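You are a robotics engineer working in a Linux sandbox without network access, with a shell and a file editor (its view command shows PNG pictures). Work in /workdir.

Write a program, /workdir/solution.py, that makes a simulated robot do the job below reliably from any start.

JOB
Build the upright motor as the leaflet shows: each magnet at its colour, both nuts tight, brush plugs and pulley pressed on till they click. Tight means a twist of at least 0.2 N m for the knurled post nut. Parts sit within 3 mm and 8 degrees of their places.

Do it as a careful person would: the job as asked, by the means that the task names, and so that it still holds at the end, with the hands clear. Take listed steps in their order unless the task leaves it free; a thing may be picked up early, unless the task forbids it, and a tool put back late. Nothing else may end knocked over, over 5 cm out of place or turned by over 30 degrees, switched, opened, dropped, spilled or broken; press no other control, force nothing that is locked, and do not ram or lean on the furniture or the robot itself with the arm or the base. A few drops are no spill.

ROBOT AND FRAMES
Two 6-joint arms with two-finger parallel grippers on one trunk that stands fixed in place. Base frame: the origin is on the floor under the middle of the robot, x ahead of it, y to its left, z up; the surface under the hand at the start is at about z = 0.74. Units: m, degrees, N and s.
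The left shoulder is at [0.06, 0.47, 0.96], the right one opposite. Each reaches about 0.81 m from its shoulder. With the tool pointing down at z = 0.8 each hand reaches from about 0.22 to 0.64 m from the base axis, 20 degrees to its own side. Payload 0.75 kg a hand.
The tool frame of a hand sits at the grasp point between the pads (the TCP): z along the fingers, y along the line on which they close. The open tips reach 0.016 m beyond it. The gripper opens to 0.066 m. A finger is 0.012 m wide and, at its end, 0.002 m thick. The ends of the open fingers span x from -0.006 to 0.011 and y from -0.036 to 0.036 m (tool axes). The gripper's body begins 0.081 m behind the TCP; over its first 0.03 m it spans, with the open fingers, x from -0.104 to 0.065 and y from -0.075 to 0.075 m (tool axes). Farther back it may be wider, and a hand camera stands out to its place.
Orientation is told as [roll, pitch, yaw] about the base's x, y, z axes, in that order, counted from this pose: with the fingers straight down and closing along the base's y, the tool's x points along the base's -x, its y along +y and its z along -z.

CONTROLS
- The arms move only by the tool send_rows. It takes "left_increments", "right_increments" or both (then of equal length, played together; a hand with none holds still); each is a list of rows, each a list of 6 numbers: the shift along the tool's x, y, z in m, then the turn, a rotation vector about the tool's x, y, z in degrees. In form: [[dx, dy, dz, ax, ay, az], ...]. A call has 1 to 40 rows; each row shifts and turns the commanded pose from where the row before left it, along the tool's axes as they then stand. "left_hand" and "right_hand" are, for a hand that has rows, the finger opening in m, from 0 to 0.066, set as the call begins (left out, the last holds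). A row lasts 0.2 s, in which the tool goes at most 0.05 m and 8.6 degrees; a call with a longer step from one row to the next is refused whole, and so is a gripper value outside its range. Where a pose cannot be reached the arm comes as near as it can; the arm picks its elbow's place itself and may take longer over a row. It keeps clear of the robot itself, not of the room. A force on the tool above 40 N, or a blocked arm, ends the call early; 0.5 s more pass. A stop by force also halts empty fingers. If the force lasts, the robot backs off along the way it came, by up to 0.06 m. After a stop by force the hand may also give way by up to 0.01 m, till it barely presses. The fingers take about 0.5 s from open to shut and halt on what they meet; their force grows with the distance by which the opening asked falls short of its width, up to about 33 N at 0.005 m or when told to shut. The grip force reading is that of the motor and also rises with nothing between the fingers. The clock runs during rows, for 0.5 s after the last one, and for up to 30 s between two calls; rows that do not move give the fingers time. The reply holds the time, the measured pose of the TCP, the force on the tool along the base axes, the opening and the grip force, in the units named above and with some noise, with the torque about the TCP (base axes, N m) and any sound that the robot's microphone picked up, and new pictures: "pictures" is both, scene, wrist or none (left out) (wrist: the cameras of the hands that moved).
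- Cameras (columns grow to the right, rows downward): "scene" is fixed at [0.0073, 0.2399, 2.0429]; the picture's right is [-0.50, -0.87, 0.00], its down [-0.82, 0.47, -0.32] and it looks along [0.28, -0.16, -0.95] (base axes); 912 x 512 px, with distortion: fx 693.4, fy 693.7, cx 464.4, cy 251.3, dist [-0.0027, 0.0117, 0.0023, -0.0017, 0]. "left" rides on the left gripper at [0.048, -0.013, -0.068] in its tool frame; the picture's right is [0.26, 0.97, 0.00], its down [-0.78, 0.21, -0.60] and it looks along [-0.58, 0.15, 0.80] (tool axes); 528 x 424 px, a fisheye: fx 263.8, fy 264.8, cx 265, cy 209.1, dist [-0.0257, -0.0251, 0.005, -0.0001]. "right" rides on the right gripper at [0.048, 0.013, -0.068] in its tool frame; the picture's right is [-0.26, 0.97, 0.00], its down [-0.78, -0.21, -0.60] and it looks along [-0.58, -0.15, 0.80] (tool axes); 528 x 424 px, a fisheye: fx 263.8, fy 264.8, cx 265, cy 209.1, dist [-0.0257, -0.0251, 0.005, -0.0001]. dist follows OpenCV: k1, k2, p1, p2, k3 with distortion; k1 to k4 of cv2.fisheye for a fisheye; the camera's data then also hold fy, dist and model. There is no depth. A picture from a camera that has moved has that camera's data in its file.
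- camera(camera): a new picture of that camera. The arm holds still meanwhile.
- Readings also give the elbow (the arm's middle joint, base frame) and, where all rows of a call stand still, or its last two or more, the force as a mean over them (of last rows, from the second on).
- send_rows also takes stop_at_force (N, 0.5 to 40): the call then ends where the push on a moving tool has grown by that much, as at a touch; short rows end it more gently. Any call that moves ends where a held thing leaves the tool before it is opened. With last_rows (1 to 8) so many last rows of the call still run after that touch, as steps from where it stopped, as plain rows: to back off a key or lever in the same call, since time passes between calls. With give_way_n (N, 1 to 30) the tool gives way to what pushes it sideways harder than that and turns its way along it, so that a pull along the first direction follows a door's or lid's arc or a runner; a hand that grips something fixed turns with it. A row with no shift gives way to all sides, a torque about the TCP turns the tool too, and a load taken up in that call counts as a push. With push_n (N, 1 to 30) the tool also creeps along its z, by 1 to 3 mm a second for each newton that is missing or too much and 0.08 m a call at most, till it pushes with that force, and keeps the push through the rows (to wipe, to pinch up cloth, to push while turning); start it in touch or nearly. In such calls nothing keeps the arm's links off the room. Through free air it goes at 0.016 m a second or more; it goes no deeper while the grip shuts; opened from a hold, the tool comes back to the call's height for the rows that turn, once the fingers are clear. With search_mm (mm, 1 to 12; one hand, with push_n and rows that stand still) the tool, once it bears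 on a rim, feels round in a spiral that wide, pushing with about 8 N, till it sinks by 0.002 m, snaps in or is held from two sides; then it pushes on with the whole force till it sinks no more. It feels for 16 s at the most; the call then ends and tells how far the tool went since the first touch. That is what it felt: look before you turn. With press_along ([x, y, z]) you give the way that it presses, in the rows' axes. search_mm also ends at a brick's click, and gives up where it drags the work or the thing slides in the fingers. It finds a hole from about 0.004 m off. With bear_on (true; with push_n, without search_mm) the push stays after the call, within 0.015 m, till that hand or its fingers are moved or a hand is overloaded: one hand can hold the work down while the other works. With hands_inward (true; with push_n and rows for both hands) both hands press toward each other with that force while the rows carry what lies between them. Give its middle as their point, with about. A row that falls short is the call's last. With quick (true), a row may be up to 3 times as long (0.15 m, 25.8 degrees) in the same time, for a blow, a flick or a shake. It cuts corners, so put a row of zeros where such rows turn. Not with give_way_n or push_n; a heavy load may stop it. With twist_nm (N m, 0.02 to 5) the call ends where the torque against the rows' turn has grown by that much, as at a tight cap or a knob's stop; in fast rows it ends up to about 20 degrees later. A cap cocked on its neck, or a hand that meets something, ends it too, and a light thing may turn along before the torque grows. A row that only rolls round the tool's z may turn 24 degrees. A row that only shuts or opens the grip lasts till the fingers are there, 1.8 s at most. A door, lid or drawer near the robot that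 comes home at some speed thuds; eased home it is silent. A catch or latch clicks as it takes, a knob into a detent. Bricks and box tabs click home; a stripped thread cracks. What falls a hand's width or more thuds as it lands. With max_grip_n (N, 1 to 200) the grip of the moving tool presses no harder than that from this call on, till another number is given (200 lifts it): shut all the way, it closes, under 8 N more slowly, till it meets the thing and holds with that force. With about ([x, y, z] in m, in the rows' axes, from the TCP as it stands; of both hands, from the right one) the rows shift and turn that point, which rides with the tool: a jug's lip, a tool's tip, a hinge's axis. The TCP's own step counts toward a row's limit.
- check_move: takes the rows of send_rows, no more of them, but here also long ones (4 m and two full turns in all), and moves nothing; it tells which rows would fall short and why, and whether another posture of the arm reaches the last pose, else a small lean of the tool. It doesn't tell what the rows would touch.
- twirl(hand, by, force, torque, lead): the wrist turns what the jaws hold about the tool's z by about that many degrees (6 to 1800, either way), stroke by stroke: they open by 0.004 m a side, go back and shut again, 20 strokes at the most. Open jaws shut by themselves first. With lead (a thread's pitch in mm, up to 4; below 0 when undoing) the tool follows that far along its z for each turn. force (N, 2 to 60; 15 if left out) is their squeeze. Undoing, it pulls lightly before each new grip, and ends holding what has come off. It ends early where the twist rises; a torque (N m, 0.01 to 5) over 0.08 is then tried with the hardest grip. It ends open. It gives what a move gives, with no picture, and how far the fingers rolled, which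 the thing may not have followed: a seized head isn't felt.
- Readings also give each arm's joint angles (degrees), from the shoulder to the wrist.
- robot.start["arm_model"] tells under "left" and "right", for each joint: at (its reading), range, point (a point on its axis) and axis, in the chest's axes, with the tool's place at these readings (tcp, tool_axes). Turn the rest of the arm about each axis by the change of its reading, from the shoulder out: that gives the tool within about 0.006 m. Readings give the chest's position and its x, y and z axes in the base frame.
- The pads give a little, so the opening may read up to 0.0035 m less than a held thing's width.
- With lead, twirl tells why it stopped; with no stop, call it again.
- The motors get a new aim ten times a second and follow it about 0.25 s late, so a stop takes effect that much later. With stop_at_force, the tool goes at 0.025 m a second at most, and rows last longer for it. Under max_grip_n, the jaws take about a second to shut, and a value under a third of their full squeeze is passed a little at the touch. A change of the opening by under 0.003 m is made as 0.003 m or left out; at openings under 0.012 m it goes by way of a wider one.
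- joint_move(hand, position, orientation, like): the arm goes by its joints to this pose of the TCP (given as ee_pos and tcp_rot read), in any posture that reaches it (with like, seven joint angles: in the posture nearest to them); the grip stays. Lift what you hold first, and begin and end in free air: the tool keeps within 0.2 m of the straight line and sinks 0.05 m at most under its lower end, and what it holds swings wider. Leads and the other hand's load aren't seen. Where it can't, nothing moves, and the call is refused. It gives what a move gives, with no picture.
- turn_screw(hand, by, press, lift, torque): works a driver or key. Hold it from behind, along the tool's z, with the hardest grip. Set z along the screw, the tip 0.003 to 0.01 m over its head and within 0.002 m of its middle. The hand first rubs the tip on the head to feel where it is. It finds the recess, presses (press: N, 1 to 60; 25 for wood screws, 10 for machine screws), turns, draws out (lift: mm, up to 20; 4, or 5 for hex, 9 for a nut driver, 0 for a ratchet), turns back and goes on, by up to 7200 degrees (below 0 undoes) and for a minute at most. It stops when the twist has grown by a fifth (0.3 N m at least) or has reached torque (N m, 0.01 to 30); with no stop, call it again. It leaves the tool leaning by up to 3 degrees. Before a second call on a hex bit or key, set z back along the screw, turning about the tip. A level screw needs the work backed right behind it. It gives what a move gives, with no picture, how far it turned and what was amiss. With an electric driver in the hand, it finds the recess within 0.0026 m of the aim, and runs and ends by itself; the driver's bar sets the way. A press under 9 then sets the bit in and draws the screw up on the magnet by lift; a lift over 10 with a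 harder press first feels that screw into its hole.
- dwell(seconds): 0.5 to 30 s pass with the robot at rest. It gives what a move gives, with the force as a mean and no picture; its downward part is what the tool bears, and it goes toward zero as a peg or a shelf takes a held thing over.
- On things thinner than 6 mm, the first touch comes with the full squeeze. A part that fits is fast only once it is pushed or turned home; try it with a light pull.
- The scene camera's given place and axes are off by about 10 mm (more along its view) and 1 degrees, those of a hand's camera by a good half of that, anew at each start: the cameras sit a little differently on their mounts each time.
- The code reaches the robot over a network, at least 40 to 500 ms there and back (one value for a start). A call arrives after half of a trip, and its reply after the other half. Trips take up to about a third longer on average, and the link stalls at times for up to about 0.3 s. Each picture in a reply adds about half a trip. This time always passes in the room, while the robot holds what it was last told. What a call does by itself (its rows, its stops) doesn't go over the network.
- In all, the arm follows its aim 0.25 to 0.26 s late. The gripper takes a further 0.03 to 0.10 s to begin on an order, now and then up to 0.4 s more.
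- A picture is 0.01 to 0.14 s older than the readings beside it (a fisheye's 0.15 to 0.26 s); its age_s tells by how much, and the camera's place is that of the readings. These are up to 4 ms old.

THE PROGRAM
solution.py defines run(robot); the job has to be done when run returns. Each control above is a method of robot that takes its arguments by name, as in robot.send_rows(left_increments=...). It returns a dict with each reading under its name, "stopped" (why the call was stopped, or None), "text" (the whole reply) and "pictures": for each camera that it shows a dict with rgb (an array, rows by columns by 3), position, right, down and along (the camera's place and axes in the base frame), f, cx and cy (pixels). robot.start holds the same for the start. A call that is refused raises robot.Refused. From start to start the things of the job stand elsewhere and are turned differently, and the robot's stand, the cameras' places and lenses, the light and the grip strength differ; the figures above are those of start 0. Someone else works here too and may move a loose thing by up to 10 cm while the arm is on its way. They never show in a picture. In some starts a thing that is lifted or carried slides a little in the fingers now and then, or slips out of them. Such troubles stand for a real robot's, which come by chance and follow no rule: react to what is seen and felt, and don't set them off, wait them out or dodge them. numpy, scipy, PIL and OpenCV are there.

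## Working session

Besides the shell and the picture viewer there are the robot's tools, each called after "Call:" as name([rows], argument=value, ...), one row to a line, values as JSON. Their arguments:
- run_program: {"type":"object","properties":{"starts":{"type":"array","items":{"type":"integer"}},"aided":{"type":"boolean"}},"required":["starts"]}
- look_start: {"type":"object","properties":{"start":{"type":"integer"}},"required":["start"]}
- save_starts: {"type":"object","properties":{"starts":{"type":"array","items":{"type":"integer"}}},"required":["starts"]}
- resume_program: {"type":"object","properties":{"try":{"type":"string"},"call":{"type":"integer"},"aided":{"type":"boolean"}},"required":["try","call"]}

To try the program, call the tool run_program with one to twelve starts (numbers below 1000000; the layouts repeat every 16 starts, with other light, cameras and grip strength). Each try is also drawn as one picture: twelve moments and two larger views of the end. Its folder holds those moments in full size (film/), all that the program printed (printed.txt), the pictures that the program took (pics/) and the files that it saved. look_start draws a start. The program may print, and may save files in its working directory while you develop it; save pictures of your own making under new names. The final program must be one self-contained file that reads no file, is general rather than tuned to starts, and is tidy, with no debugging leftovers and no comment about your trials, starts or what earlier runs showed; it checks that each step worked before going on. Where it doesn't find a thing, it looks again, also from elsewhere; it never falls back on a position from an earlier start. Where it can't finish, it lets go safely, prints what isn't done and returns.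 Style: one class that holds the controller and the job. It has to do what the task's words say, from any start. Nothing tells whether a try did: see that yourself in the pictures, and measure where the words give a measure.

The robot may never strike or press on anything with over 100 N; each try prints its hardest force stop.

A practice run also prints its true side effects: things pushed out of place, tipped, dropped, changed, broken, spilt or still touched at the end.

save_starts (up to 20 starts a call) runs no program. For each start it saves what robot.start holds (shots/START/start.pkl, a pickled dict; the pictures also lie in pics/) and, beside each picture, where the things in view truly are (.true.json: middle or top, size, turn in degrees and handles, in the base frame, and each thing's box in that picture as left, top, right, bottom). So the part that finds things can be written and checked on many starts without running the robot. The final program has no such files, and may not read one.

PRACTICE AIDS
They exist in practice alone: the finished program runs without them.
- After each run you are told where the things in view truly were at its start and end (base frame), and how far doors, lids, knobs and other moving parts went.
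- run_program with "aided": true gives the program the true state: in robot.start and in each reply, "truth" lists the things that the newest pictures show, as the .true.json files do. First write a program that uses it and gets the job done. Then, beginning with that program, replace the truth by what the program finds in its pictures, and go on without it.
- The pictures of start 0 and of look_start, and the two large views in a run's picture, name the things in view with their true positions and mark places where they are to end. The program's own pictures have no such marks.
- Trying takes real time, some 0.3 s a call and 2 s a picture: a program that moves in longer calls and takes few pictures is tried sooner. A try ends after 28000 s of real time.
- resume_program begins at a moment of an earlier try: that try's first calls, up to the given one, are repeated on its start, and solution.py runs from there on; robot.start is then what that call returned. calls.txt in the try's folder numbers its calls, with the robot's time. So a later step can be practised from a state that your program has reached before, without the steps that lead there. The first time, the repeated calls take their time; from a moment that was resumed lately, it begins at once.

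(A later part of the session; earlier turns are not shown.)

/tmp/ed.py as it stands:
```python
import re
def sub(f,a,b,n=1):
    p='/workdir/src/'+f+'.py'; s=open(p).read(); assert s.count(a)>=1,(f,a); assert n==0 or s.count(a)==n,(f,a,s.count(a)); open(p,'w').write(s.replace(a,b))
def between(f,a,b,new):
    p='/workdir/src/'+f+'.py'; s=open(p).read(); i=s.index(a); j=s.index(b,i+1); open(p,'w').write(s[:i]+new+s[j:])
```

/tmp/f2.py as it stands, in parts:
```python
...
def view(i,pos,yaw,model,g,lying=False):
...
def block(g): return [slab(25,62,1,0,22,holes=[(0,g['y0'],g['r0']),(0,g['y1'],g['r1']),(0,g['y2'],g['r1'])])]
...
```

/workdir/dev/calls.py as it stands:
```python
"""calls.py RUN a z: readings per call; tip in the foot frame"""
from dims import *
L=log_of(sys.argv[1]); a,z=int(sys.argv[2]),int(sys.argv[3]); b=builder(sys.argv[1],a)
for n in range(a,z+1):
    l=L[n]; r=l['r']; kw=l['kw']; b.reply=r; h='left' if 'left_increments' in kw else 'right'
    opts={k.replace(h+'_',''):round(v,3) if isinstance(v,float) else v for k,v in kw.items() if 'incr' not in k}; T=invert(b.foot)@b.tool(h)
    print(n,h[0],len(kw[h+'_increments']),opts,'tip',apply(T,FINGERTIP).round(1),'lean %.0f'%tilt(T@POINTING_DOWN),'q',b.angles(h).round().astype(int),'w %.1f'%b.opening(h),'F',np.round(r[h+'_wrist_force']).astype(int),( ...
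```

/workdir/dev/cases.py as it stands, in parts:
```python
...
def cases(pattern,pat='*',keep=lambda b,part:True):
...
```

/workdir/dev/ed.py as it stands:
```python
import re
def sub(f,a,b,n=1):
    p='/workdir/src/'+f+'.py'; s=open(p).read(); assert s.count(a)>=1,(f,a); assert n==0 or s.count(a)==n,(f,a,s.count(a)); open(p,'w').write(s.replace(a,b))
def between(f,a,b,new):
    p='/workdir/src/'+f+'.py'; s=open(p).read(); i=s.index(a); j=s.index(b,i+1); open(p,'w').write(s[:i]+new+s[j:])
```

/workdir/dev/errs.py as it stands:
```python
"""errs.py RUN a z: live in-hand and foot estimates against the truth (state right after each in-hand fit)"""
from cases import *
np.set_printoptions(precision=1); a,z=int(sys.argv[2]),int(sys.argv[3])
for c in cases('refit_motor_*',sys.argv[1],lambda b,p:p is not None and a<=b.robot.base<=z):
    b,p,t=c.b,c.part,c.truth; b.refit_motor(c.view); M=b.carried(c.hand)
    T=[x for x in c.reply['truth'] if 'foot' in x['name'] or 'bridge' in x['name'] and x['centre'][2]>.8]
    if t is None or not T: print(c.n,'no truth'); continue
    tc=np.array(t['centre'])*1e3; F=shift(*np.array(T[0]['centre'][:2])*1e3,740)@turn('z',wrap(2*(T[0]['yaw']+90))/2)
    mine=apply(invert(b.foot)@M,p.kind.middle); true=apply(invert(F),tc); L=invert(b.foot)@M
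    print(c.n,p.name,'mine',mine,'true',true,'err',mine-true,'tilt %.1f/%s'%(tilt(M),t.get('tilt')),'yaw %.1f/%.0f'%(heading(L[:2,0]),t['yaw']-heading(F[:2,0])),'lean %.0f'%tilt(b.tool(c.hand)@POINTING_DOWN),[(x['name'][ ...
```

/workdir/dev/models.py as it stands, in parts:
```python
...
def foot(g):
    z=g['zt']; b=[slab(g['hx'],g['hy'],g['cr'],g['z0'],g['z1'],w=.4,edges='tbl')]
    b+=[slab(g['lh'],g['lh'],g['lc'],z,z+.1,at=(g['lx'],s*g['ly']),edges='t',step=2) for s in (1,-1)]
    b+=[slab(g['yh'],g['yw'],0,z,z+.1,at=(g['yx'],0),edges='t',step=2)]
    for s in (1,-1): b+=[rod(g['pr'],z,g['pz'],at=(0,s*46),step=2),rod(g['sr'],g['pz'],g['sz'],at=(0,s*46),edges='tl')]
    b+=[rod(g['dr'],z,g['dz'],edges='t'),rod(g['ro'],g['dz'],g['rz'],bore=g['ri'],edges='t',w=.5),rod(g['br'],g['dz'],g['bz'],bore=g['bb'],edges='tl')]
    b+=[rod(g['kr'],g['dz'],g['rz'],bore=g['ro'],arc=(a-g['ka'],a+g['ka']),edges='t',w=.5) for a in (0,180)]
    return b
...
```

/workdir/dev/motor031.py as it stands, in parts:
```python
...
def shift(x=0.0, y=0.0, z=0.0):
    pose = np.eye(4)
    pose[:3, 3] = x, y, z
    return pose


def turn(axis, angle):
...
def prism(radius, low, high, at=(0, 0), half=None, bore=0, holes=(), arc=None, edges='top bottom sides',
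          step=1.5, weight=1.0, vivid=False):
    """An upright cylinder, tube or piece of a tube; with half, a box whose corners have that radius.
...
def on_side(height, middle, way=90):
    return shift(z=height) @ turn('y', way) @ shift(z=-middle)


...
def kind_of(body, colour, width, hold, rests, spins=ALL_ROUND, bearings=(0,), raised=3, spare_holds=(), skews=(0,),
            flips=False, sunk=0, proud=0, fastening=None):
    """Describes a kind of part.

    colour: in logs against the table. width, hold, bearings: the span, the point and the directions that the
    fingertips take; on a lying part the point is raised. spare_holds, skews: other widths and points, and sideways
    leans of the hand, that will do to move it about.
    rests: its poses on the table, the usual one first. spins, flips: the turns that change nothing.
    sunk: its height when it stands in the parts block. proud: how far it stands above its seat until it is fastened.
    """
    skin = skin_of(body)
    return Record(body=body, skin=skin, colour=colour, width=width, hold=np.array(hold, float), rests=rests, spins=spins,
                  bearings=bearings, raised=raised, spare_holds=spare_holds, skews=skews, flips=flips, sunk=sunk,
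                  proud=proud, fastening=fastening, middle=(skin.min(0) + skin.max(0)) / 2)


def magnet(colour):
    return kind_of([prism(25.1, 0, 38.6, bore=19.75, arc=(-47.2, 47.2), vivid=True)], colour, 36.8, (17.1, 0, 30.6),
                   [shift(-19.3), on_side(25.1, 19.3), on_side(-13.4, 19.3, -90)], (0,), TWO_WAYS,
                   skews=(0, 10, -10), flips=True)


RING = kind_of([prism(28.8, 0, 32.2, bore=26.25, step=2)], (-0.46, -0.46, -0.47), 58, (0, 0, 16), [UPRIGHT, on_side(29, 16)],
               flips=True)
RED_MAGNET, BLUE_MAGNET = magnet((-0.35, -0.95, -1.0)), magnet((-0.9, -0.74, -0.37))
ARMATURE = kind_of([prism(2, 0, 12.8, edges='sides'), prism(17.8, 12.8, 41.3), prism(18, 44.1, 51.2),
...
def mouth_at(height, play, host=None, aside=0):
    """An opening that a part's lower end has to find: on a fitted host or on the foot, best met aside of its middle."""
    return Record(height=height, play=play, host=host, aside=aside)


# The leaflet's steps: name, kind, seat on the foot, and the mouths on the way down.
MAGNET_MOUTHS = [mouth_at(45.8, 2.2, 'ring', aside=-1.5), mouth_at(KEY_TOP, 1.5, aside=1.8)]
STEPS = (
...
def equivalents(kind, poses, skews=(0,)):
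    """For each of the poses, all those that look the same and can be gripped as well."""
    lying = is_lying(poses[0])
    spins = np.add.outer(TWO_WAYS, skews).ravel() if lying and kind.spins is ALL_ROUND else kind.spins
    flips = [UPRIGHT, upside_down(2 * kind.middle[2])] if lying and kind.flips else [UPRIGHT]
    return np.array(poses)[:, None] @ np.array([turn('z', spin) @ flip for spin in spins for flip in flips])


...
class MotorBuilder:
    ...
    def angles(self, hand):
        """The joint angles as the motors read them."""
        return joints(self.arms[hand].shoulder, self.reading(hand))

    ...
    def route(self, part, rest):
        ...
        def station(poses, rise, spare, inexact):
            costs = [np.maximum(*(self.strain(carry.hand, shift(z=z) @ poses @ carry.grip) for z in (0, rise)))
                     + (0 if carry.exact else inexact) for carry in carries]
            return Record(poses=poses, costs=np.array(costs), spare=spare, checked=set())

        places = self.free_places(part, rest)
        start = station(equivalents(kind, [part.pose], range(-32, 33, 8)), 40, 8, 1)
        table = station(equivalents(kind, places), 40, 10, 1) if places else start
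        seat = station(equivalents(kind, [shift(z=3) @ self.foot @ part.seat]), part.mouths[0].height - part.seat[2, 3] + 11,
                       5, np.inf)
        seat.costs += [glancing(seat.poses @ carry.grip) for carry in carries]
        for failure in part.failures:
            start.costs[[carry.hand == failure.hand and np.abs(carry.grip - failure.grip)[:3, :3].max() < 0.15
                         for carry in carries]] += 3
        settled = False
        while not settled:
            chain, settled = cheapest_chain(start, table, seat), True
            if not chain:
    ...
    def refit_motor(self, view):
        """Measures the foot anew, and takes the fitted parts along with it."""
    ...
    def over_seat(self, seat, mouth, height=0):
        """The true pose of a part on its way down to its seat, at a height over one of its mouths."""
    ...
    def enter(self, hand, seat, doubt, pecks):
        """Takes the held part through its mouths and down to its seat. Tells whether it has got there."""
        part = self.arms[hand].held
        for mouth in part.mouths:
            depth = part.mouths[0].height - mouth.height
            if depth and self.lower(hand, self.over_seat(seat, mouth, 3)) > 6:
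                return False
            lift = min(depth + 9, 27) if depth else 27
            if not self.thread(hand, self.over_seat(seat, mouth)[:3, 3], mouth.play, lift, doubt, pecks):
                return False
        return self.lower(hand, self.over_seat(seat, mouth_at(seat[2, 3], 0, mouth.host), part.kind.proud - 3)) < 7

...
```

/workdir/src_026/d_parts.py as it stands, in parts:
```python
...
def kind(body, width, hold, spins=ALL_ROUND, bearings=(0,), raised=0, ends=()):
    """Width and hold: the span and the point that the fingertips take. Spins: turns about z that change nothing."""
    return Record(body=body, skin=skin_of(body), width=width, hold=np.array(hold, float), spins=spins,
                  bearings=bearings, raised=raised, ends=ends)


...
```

```bash
cd /workdir && cat > /tmp/e.py <<'E'
from ed import *
between('d_parts',"RING = kind_of(","RED_MAGNET, BLUE","""RING = kind_of([prism(28.6, 0.4, 31, bore=25.65, edges='bottom sides', step=2),
                prism(28.05, 31, 32.4, bore=25.65, edges='top', step=2)],
               (-0.46, -0.46, -0.47), 58, (0, 0, 16), [UPRIGHT, on_side(29, 16)], flips=True)
""")
sub('d_parts',"flips=False, sunk=0, proud=0, fastening=None):","flips=False, sunk=0, entry=UPRIGHT, proud=0, fastening=None):")
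sub('d_parts',"sunk: its height when it stands in the parts block. proud: how far it stands above its seat until it is fastened.",
"sunk: its height when it stands in the parts block. entry: how it is tilted on its way in.\n    proud: how far it stands above its seat until it is fastened.")
sub('d_parts',"""                  proud=proud, fastening""","""                  entry=entry, proud=proud, fastening""")
sub('d_parts',"skews=(0, 10, -10), flips=True)","skews=(0, 10, -10), flips=True, entry=turn('y', -4))")
sub('d_parts',"mouth_at(KEY_TOP, 1.5, aside=1.8)]","mouth_at(KEY_TOP, 1.5, aside=2.6)]")
sub('e_control',"""        seat = station(equivalents(kind, [shift(z=3) @ self.foot @ part.seat]), part.mouths[0].height - part.seat[2, 3] + 11,
                       5, np.inf)""","""        seat = station(equivalents(kind, [shift(z=3) @ self.foot @ part.seat @ kind.entry]),
                       part.mouths[0].height - part.seat[2, 3] + 11, 5, np.inf)""")
sub('g_handling',"self.over_seat(seat, mouth_at(seat[2, 3], 0, mouth.host), part.kind.proud - 3)) < 7","self.over_seat(seat, mouth, seat[2, 3] + part.kind.proud - 3 - mouth.height)) < 7")
E
./py /tmp/e.py; dev/g 031_start2 0 999 "DONE|MISHAP|route" | tail -22 | cut -c1-100; ./py dev/errs.py 031_start2 400 999 | sed 's/  */ /g; s/yaw [^ ]* //' | cut -c1-130
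```

```text
182 route bridge [('l', 0.4), ('l', 0.1)] 0.0 0.01 28
213 DONE bridge t=576 [('brown bea', [450, 111, 819], -90.0, 0), ('motor foo', [449, 111, 786], -90.
213 route left nut [('l', 0.0), ('l', 0.1)] 0.0 0.01 24.2
298 DONE left nut t=806 [('knurled p', [449, 157, 829], 48.0, 0), ('knurled p', [435, -25, 746], 57.
298 route right nut [('l', 1.0), ('l', 0.8)] 15.0 15.01 24.2
391 DONE right nut t=1048 [('knurled p', [449, 157, 829], 47.0, 0), ('knurled p', [448, 65, 829], 41
391 route left plug [('l', 4.4), ('l', 0.3), ('l', 3.9), ('l', 3.8)] 16.0 0.0 13
409 route left plug [('l', 3.9), ('l', 3.8)] 50.0 40.0 13
441 DONE left plug t=1172 [('black bru', [449, 125, 822], 74.0, 0), ('black bru', [551, -62, 746], 1
441 route right plug [('r', 3.9), ('r', 6.3)] 45.55 45.0 13
503 MISHAP the right plug does not go in
509 route right plug [('r', 6.8), ('r', 6.3)] 45.55 45.0 13
512 MISHAP the parts block is not where it was
522 route right plug [('r', 6.8), ('r', 6.3)] 45.56 45.0 13
602 MISHAP the right plug does not go in
610 route right plug [('r', 3.3), ('r', 9.9)] 40.0 50.0 13
693 MISHAP the right plug does not go in
700 route right plug [('r', 1.2), ('r', 0.5), ('l', 3.9), ('l', 2.9)] 21.48 20.0 13
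723 route right plug [('l', 3.9), ('l', 2.9)] 50.0 40.0 13
786 MISHAP the right plug does not go in
793 route right plug [('l', 2.0), ('l', 7.8)] 30.0 60.0 13
853 MISHAP the left arm was  5 (left hand): the force on the tool passed its limit at 40 N (the read
424 left plug mine [ -0.1 12.8 106.9] true [ -0.2 14. 110. ] err [ 0.2 -1.2 -3.1] tilt 0.2/0 lean 40 []
427 left plug mine [ -0.4 13.3 100.5] true [ -0.3 16. 107. ] err [-0.1 -2.7 -6.5] tilt 0.6/1 lean 40 []
431 left plug mine [ 0.4 13.1 104.8] true [ 0.7 15. 111. ] err [-0.3 -2. -6.2] tilt 0.4/1 lean 39 []
459 right plug mine [ 1.2 -14. 105.8] true [ 6.3 -17.9 111. ] err [-5.1 3.9 -5.2] tilt 0.0/2 lean 45 []
461 right plug mine [ 0.8 -14.2 105. ] true [ 6.3 -18.9 110. ] err [-5.6 4.7 -5. ] tilt 0.2/2 lean 45 []
467 right plug mine [ 2.9 -16.2 111.5] true [ 8.3 -18.9 117. ] err [-5.4 2.7 -5.5] tilt 4.8/2 lean 45 []
472 right plug mine [ 0.9 -15.5 104. ] true [ 6.3 -19.9 108. ] err [-5.4 4.4 -4. ] tilt 1.6/3 lean 49 []
475 right plug mine [ 0.6 -14.9 103.4] true [ 6.3 -18.9 108. ] err [-5.7 3.9 -4.6] tilt 1.0/4 lean 50 []
485 right plug mine [ 0.7 -14.5 110.7] true [ 6.3 -18.9 115. ] err [-5.6 4.3 -4.3] tilt 0.9/5 lean 51 []
490 right plug mine [ 0.7 -14.5 105. ] true [ 6.3 -18.9 109. ] err [-5.6 4.4 -4. ] tilt 0.5/5 lean 52 []
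497 right plug mine [ 1.2 -13.9 111.1] true [ 6.3 -18.9 115. ] err [-5.1 5. -3.9] tilt 0.1/5 lean 52 []
500 right plug mine [ 0.4 -14.9 104.9] true [ 6.3 -19.9 109. ] err [-5.9 5. -4.1] tilt 1.1/5 lean 52 []
541 right plug mine [ -0.2 -13.9 106.1] true [ 5.3 -16.9 109. ] err [-5.5 3. -2.9] tilt 0.2/2 lean 44 []
544 right plug mine [ 0.6 -15. 104.3] true [ 6.3 -17.9 107. ] err [-5.7 2.9 -2.7] tilt 0.5/2 lean 44 []
551 right plug mine [ 0.8 -15. 111.1] true [ 6.3 -16.9 114. ] err [-5.5 1.9 -2.9] tilt 3.7/2 lean 44 []
557 right plug mine [ 1.5 -15.3 104.3] true [ 6.3 -18.9 107. ] err [-4.8 3.6 -2.7] tilt 2.6/2 lean 48 []
559 right plug mine [ 0.8 -15.4 103.8] true [ 6.3 -18.9 106. ] err [-5.5 3.5 -2.2] tilt 2.2/3 lean 50 []
568 right plug mine [ 0.6 -13.8 112. ] true [ 5.3 -17.9 114. ] err [-4.7 4.1 -2. ] tilt 1.6/3 lean 52 []
574 right plug mine [ 1.2 -15.8 103.6] true [ 6.3 -19.9 105. ] err [-5.2 4.1 -1.4] tilt 1.2/4 lean 53 []
587 right plug mine [ 0.8 -14.7 110.6] true [ 6.3 -18.9 112. ] err [-5.5 4.2 -1.4] tilt 1.2/4 lean 53 []
593 right plug mine [ 2.1 -14.6 105.1] true [ 7.3 -18.9 106. ] err [-5.2 4.2 -0.9] tilt 0.9/4 lean 54 []
625 right plug mine [ 0.7 -13.7 112.3] true [ 5.3 -14.9 109. ] err [-4.5 1.2 3.3] tilt 0.3/1 lean 50 []
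628 right plug mine [ 6.4 -25. 104.5] true [ 5.3 -16.9 101. ] err [ 1.1 -8.1 3.5] tilt 0.2/1 lean 50 []
634 right plug mine [ 2.2 -15.7 102.9] true [ 1.1 -7. 100. ] err [ 1.1 -8.7 2.9] tilt 0.3/1 lean 50 []
645 right plug mine [ 1.6 -15.8 111.1] true [ 0.1 -8. 108. ] err [ 1.5 -7.8 3.1] tilt 0.9/1 lean 50 []
648 right plug mine [ 2. -15.6 104.5] true [ 1.1 -8. 101. ] err [ 0.9 -7.6 3.5] tilt 1.0/1 lean 51 []
659 right plug mine [ 3.3 -15.5 111.7] true [ 2. -8. 108.] err [ 1.3 -7.5 3.7] tilt 0.8/2 lean 52 []
665 right plug mine [ 0.6 -14.5 103.7] true [ -2. -7. 100.] err [ 2.6 -7.5 3.7] tilt 0.7/1 lean 51 []
678 right plug mine [ 3.3 -14.8 110.7] true [ 1. -7. 108.] err [ 2.3 -7.8 2.7] tilt 0.6/1 lean 51 []
684 right plug mine [ 0.9 -14. 103.3] true [ -1. -7. 100.] err [ 1.9 -7. 3.3] tilt 0.6/0 lean 51 []
739 right plug mine [ 2.4 -14.7 107.3] true [ -5. -6. 111.] err [ 7.4 -8.7 -3.7] tilt 0.1/0 lean 40 []
742 right plug mine [ 1. -13.4 104.3] true [ -6. -5. 107.] err [ 7. -8.4 -2.7] tilt 0.0/0 lean 40 []
752 right plug mine [ 1.2 -13.9 106.7] true [ -6. -4. 114.] err [ 7.2 -9.9 -7.3] tilt 3.2/0 lean 40 []
756 right plug mine [ 2.9 -12.9 104.2] true [ -5. -3. 112.] err [ 7.9 -9.9 -7.8] tilt 1.2/3 lean 43 []
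767 right plug mine [ -0.1 -10.4 110.2] true [ -8. 0. 119.] err [ 7.9 -10.4 -8.8] tilt 2.6/2 lean 44 []
769 right plug mine [ 1.6 -13.3 105.1] true [ -7. -3. 113.] err [ 8.6 -10.3 -7.9] tilt 1.0/4 lean 46 []
778 right plug mine [ 1.3 -11.9 111.5] true [ -7. -1. 120.] err [ 8.3 -10.9 -8.5] tilt 2.0/2 lean 47 []
781 right plug mine [ 1.4 -13.8 104.6] true [ -7. -3. 114.] err [ 8.4 -10.8 -9.4] tilt 1.1/4 lean 49 []
808 right plug mine [ 2.4 -13.8 112.1] true [ -7. -5. 112.] err [ 9.4 -8.8 0.1] tilt 0.2/0 lean 60 []
814 right plug mine [ 0.5 -11.8 105.1] true [ -9. -3. 105.] err [ 9.5 -8.8 0.1] tilt 0.0/0 lean 60 []
827 right plug mine [ -1. -12.2 102.6] true [-10. -2. 103.] err [ 9. -10.2 -0.4] tilt 3.4/1 lean 59 []
833 right plug mine [ 2.3 -14.4 106.7] true [ -7. -4. 107.] err [ 9.3 -10.4 -0.3] tilt 1.2/2 lean 62 []
843 right plug mine [ 0.8 -13.2 111.6] true [ -9. -3. 113.] err [ 9.8 -10.2 -1.4] tilt 0.3/3 lean 63 []
849 right plug mine [ 5.4 -13.1 110.8] true [ -5. -4. 112.] err [10.4 -9.1 -1.2] tilt 0.7/4 lean 64 []
```

```bash
cd /workdir && W=140 dev/g 031_start2 441 476 | grep -v "peck\|dry"; ./show 031_start2 0459_held 0459_foot 0459_host 0461_host 0628_foot 0628_host 0739_held 0739_host; ./py dev/calls.py 031_start2 459 459; ./py dev/calls.py 031_start2 739 739
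```

```text
441 foot sup 0.93 n 99 [-0.1 -0.9 0.06 0. -0.01 0.07]
441 placed sup 0.81 n 79 [0.3 0.36 0.67 0.02 1.16 0.]
441 DONE left plug t=1172 [('black bru', [449, 125, 822], 74.0, 0), ('black bru', [551, -62, 746], 14.0, 90), ('motor foo', [449, 111, 786],
441 route right plug [('r', 3.9), ('r', 6.3)] 45.55 45.0 13
446 rest sup 0.85 n 111 right plug [0. -1.8 -9.63 -1.55 0.22 0.]
449 rest sup 0.87 n 96 right plug [0.51 0.24 0.49 -0.02 0. 0.]
452 unsettled [-2.03 0.67 -1.67 -0.47 -0.26 0.03]
452 at grasp [-1.95 0.54 -1.69 -0.47 -0.26 0.03]
453 shut 11.5 31.9
455 held sup 0.79 n 63 [-0.85 -0.37 -0.02 -0.01 -0. -0.02] loose [-0.99 -0.04 -2.22] slide 0.0
459 held sup 0.70 n 66 [0.16 -1.12 4.47 0.03 -0. 0.02] loose [0.2 -1.49 8.56] slide -4.67
459 foot sup 0.35 n 37 [-2.36 1.12 0.05 -0. 0. 0.12]
459 host sup 0.22 n 89 bridge [1.66 -0.97 0.02 0. 0. -0.26]
461 held sup 0.73 n 66 [0.01 -0.05 0. 0.06 -0. 0.04] loose [0.02 -0.09 -0.59] slide 0.0
461 foot sup 0.62 n 39 [-6.52 4.07 0.06 -0. 0. 1.06]
461 host sup 0.25 n 92 bridge [1.34 -0.61 0.04 -0. 0. 0.29]
464 lower 64.69 [1.41 3.99 13.26] [1.5, 1.0, 9.0]
467 held sup 0.84 n 65 [-0.05 0.05 -0. -0.92 -4.7 -0.35] loose [-0.13 0.03 -0.5] slide 0.0
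467 foot sup 0.68 n 38 [-7. 4.16 0.08 -0. 0. 1.03]
467 host sup 0.18 n 84 bridge [0.31 1.52 -0.03 -0. 0. -0.65]
472 held sup 0.93 n 65 [-0.01 0.12 0. -1.05 -1.06 -0.38] loose [-0. 0.09 -0.14] slide 0.0
472 foot sup 0.40 n 30 [-3.58 5. 0.06 -0. 0. 0.77]
472 host sup 0.20 n 86 bridge [-0.37 1.75 -0. -0. 0. -0.02]
475 held sup 0.92 n 64 [-0.04 -0.04 -0. 0.63 -0.87 0.31] loose [-0.06 -0.03 -0.47] slide 0.0
475 foot sup 0.32 n 34 [-4. 4.06 0.05 -0. 0. 1.37]
475 host sup 0.22 n 87 bridge [0.45 1.88 -0.01 -0. 0. -1.15]
459 r 1 {'pictures': 'wrist'} tip [  2.8 -15.6 117.2] lean 45 q [ 46  53  53  43  45 119] w 11.5 F [0 0 3]  
739 l 1 {'pictures': 'wrist'} tip [  2.7 -14.5 119.9] lean 40 q [-29  28  97 -56  44 -93] w 11.5 F [ 1 -1  3]  
```

View /workdir/v/a.png

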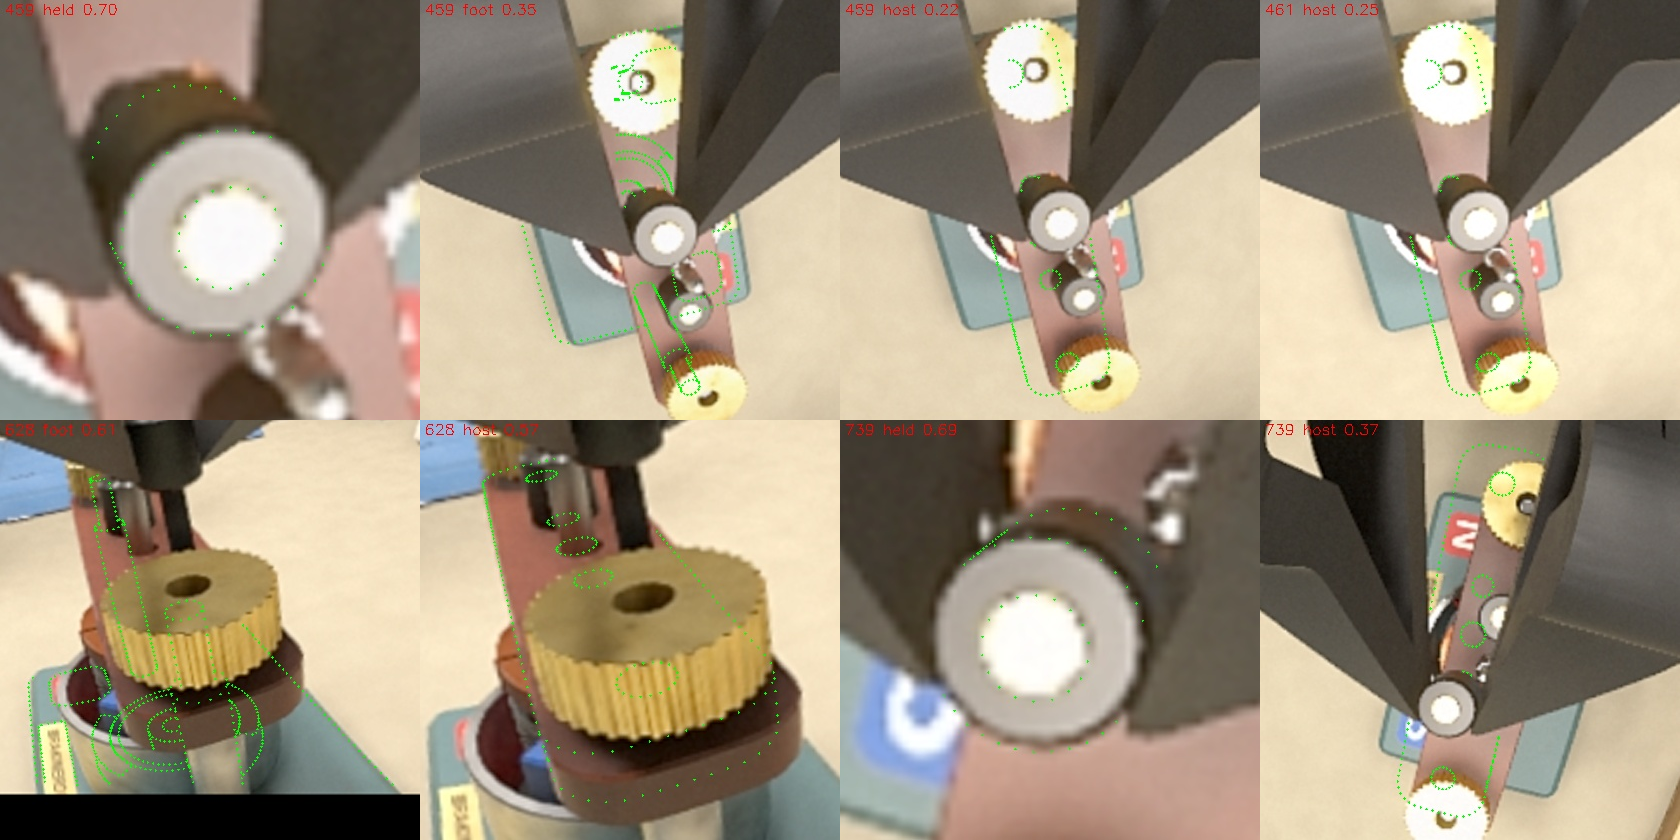

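```bash
cd /workdir && grep "calibrate" runs/031_start2/debug.txt | sed 's/  */ /g' | cut -c1-90; cat > dev/feet.py <<'E'
"""feet.py RUN: where each picture puts the foot, against the truth"""
from cases import *
np.set_printoptions(precision=1); last=None
for c in cases('refit_motor_*',sys.argv[1]):
    b=c.b; out=[]; b.debug=lambda tag,view,body,found,info=None: out.append(found)
    T=[x for x in c.reply['truth'] if 'foot' in x['name'] or 'bridge' in x['name'] and x['centre'][2]>.8]
    if not T: continue
    key=(c.run,c.hand,tuple((c.view.angles/12).round()))
    if key==last: continue
    last=key; before=b.foot.copy()
    try: b.refit_motor(c.view)
    except RuntimeError as e: print(e)
    print(c.run,c.n,c.hand[0],c.view.angles.round().astype(int),'%.2f n%.0f'%(out[-1].support,out[-1].seen),'est-true',b.foot[:2,3]-np.array(T[0]['centre'][:2])*1e3,'moved',b.foot[:2,3]-before[:2,3])
print([a.offsets for a in b.arms.values()])
E
./py dev/feet.py 031_start2 | sed 's/  */ /g; s/031_start2//' | head -50
```

```text
5 calibrate sup 0.55 n 372 [-6.28 6.78 10.04 1.09 2.18 -0.68]
7 calibrate sup 0.67 n 423 [-0.93 -3.37 15.94 -0.83 -0.8 0.06]
9 calibrate sup 0.31 n 351 [-3.99 -4.89 4.37 -1.14 0.08 0.32]
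11 calibrate sup 0.72 n 458 [ 0.05 -4.47 16.4 -0.81 1.01 -0.84]
13 calibrate sup 0.85 n 306 [-6.95 2.63 6.55 -1.81 3.07 -0.33]
15 calibrate sup 0.79 n 276 [-0.95 -3.59 1.09 -0.58 1.29 0.39]
17 calibrate sup 0.84 n 312 [-3.6 -1.62 1.51 -1.41 1.53 -0.62]
19 calibrate sup 0.82 n 243 [-4.43 -0.07 -1.89 -0.58 1.55 -0.14]
21 calibrate sup 0.00 n 0 [-6.36 -6.44 -6.4 0. 0. 0. ]
23 calibrate sup 0.84 n 98 [-2.86 0.82 -1.71 -0.1 0.74 -0.06]
28 calibrate sup 0.86 n 415 [-0.52 0.27 -0.73 -0.09 0.38 -0.06]
30 calibrate sup 0.81 n 413 [ 0.58 -0.53 -0.02 -0.22 -0.07 -0.13]
32 calibrate sup 0.85 n 365 [ 0.55 -0.33 0.12 -0.18 0.12 -0.14]
34 calibrate sup 0.85 n 436 [-0.17 0.48 -0.16 0.1 -0.15 -0.07]
36 calibrate sup 0.82 n 206 [ 0.88 -1.2 -0.69 -0.34 -0.33 0.26]
38 calibrate sup 0.85 n 330 [ 0.15 0.8 0.07 0.22 -0.14 -0.15]
40 calibrate sup 0.83 n 308 [ 0.66 0.25 0.21 -0.02 -0.35 -0.24]
42 calibrate sup 0.85 n 67 [-0.5 0.98 1.24 0.37 0.2 0.07]
44 calibrate sup 0.97 n 64 [-0.07 3.74 2.71 0.86 0.86 0.32]
46 calibrate sup 0.67 n 14 [ 0.78 2.14 -2.77 -0.27 0.01 0.08]
 59 l [-41 43 73 -5 60 12] 0.80 n448 est-true [2.7 2.3] moved [-0.3 0.1]
 81 l [-40 41 69 -4 71 41] 0.85 n292 est-true [3. 2.2] moved [0.2 0.1]
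 95 l [-40 43 71 -3 69 42] 0.79 n425 est-true [2.9 1.9] moved [-0.9 0.6]
 109 l [-43 45 62 -3 74 39] 0.81 n389 est-true [2.7 2.2] moved [-0.1 0.3]
 125 l [-33 12 111 -16 41 25] 0.87 n258 est-true [3.7 1.8] moved [ 1. -0.3]
 142 l [-32 32 90 -38 47 72] 0.80 n185 est-true [3.4 1.8] moved [-0.3 0. ]
 145 l [-32 32 91 -39 46 73] 0.85 n190 est-true [3. 2.] moved [-0.4 0.2]
 170 l [-41 40 64 -4 77 27] 0.82 n216 est-true [2.9 1.9] moved [-0.3 0.2]
 182 l [-41 43 67 -5 73 27] 0.84 n316 est-true [2.9 1.8] moved [-0. -0.]
 199 l [-41 40 62 -4 78 41] 0.84 n125 est-true [2. 3.9] moved [0. 0.1]
 213 l [-41 42 65 -4 75 41] 0.81 n198 est-true [1.9 2. ] moved [0.2 0.5]
 226 l [-37 35 76 -4 70 0] 0.88 n187 est-true [2. 1.8] moved [ 0. -0.1]
 238 l [-37 34 76 -4 71 -7] 0.86 n185 est-true [2.2 2. ] moved [-0. 0.1]
 245 l [ -37 36 78 -4 67 -140] 0.97 n110 est-true [1.6 2. ] moved [-0.6 0. ]
 298 l [-37 35 76 -4 71 0] 0.86 n177 est-true [2.8 2.3] moved [0.3 0.3]
 313 l [-43 37 74 -8 56 11] 0.81 n119 est-true [2.9 2.2] moved [ 0.2 -0. ]
 326 l [-44 48 48 -4 84 -7] 0.83 n161 est-true [2.8 2.4] moved [-0.1 0.6]
 336 l [ -44 50 52 -4 79 -141] 0.79 n125 est-true [2.3 2.2] moved [-0.5 -0.3]
 391 l [-44 49 49 -4 83 19] 0.79 n166 est-true [2.5 3. ] moved [0.6 0. ]
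 424 l [-26 29 96 -55 48 -90] 0.93 n45 est-true [2.5 3. ] moved [0. 0.]
 431 l [-26 28 96 -54 49 -90] 0.94 n43 est-true [2.5 3. ] moved [0. 0.]
 459 r [ 46 53 53 43 45 119] 0.35 n37 est-true [2.4 2.1] moved [0. 0.]
 467 r [ 46 52 53 42 45 119] 0.68 n38 est-true [2.4 2.1] moved [0. 0.]
 472 r [ 45 52 58 52 42 110] 0.40 n30 est-true [2.4 2.1] moved [0. 0.]
 475 r [ 45 52 58 54 42 108] 0.32 n34 est-true [2.4 2.1] moved [0. 0.]
 490 r [ 44 52 59 57 42 106] 0.52 n32 est-true [2.4 2.1] moved [0. 0.]
 497 r [ 44 52 59 57 42 106] 0.45 n33 est-true [2.4 2.1] moved [0. 0.]
 500 r [ 44 52 59 58 42 104] 0.48 n31 est-true [2.4 2.1] moved [0. 0.]
 541 r [ 46 53 53 42 45 119] 0.44 n40 est-true [2.4 2.1] moved [0. 0.]
 544 r [ 46 53 53 42 45 119] 0.40 n43 est-true [2.4 2.1] moved [0. 0.]
 557 r [ 45 52 57 49 42 112] 0.44 n32 est-true [2.4 2.1] moved [0. 0.]
 559 r [ 45 52 58 53 42 109] 0.46 n27 est-true [2.4 2.1] moved [0. 0.]
 568 r [ 45 51 59 56 41 106] 0.39 n32 est-true [2.4 2.1] moved [0. 0.]
 593 r [ 44 52 61 62 41 101] 0.47 n28 est-true [2.4 2.1] moved [0. 0.]
 625 r [ 46 52 56 51 42 -68] 0.56 n41 est-true [2.4 2.1] moved [0. 0.]
 628 r [ 45 52 57 52 41 -71] 0.61 n80 est-true [-4. 11.7] moved [-6.5 9.7]
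 634 r [ 46 55 52 52 44 -70] 0.77 n46 est-true [-4. 11.7] moved [0. 0.]
 659 r [ 46 54 54 54 44 -72] 0.83 n27 est-true [-4. 10.7] moved [0. 0.]
 665 r [ 46 55 53 54 44 -73] 0.68 n46 est-true [-5. 10.7] moved [0. 0.]
 739 l [-29 28 97 -56 44 -93] 0.63 n31 est-true [-5. 9.7] moved [0. 0.]
 756 l [-28 28 99 -62 43 -87] 0.37 n30 est-true [-6. 10.7] moved [0. 0.]
 769 l [-27 27 102 -69 42 -82] 0.44 n35 est-true [-6. 10.7] moved [0. 0.]
 781 l [-27 27 104 -75 41 -79] 0.46 n35 est-true [-6. 10.7] moved [0. 0.]
 808 l [-24 32 104 -90 51 -59] 0.38 n19 est-true [-6. 10.7] moved [0. 0.]
 814 l [-23 33 105 -90 51 -57] 0.60 n18 est-true [-6. 10.7] moved [0. 0.]
 827 l [-24 32 105 -90 51 -59] 0.35 n19 est-true [-6. 11.7] moved [0. 0.]
 833 l [-23 33 105 -94 52 -55] 0.26 n15 est-true [-6. 11.7] moved [0. 0.]
 849 l [-22 34 104 -94 54 -54] 0.54 n8 est-true [-7. 11.7] moved [0. 0.]
[array([-1.3, 0.3, -0.3, 3.9, -0.7, 6.3]), array([ 0.8, 1.2, -2.1, -2. , 0.9, -2.3])]
```

```bash
cd /workdir && wc -l src/*.py && ls
```

```text
  104 src/a_geometry.py
  178 src/b_shapes.py
  238 src/c_vision.py
  168 src/d_parts.py
  379 src/e_control.py
  234 src/f_seeing.py
  294 src/g_handling.py
 1595 total
build
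dev
pics
py
runs
shots
show
solution.py
src
src_026
start0
v
```

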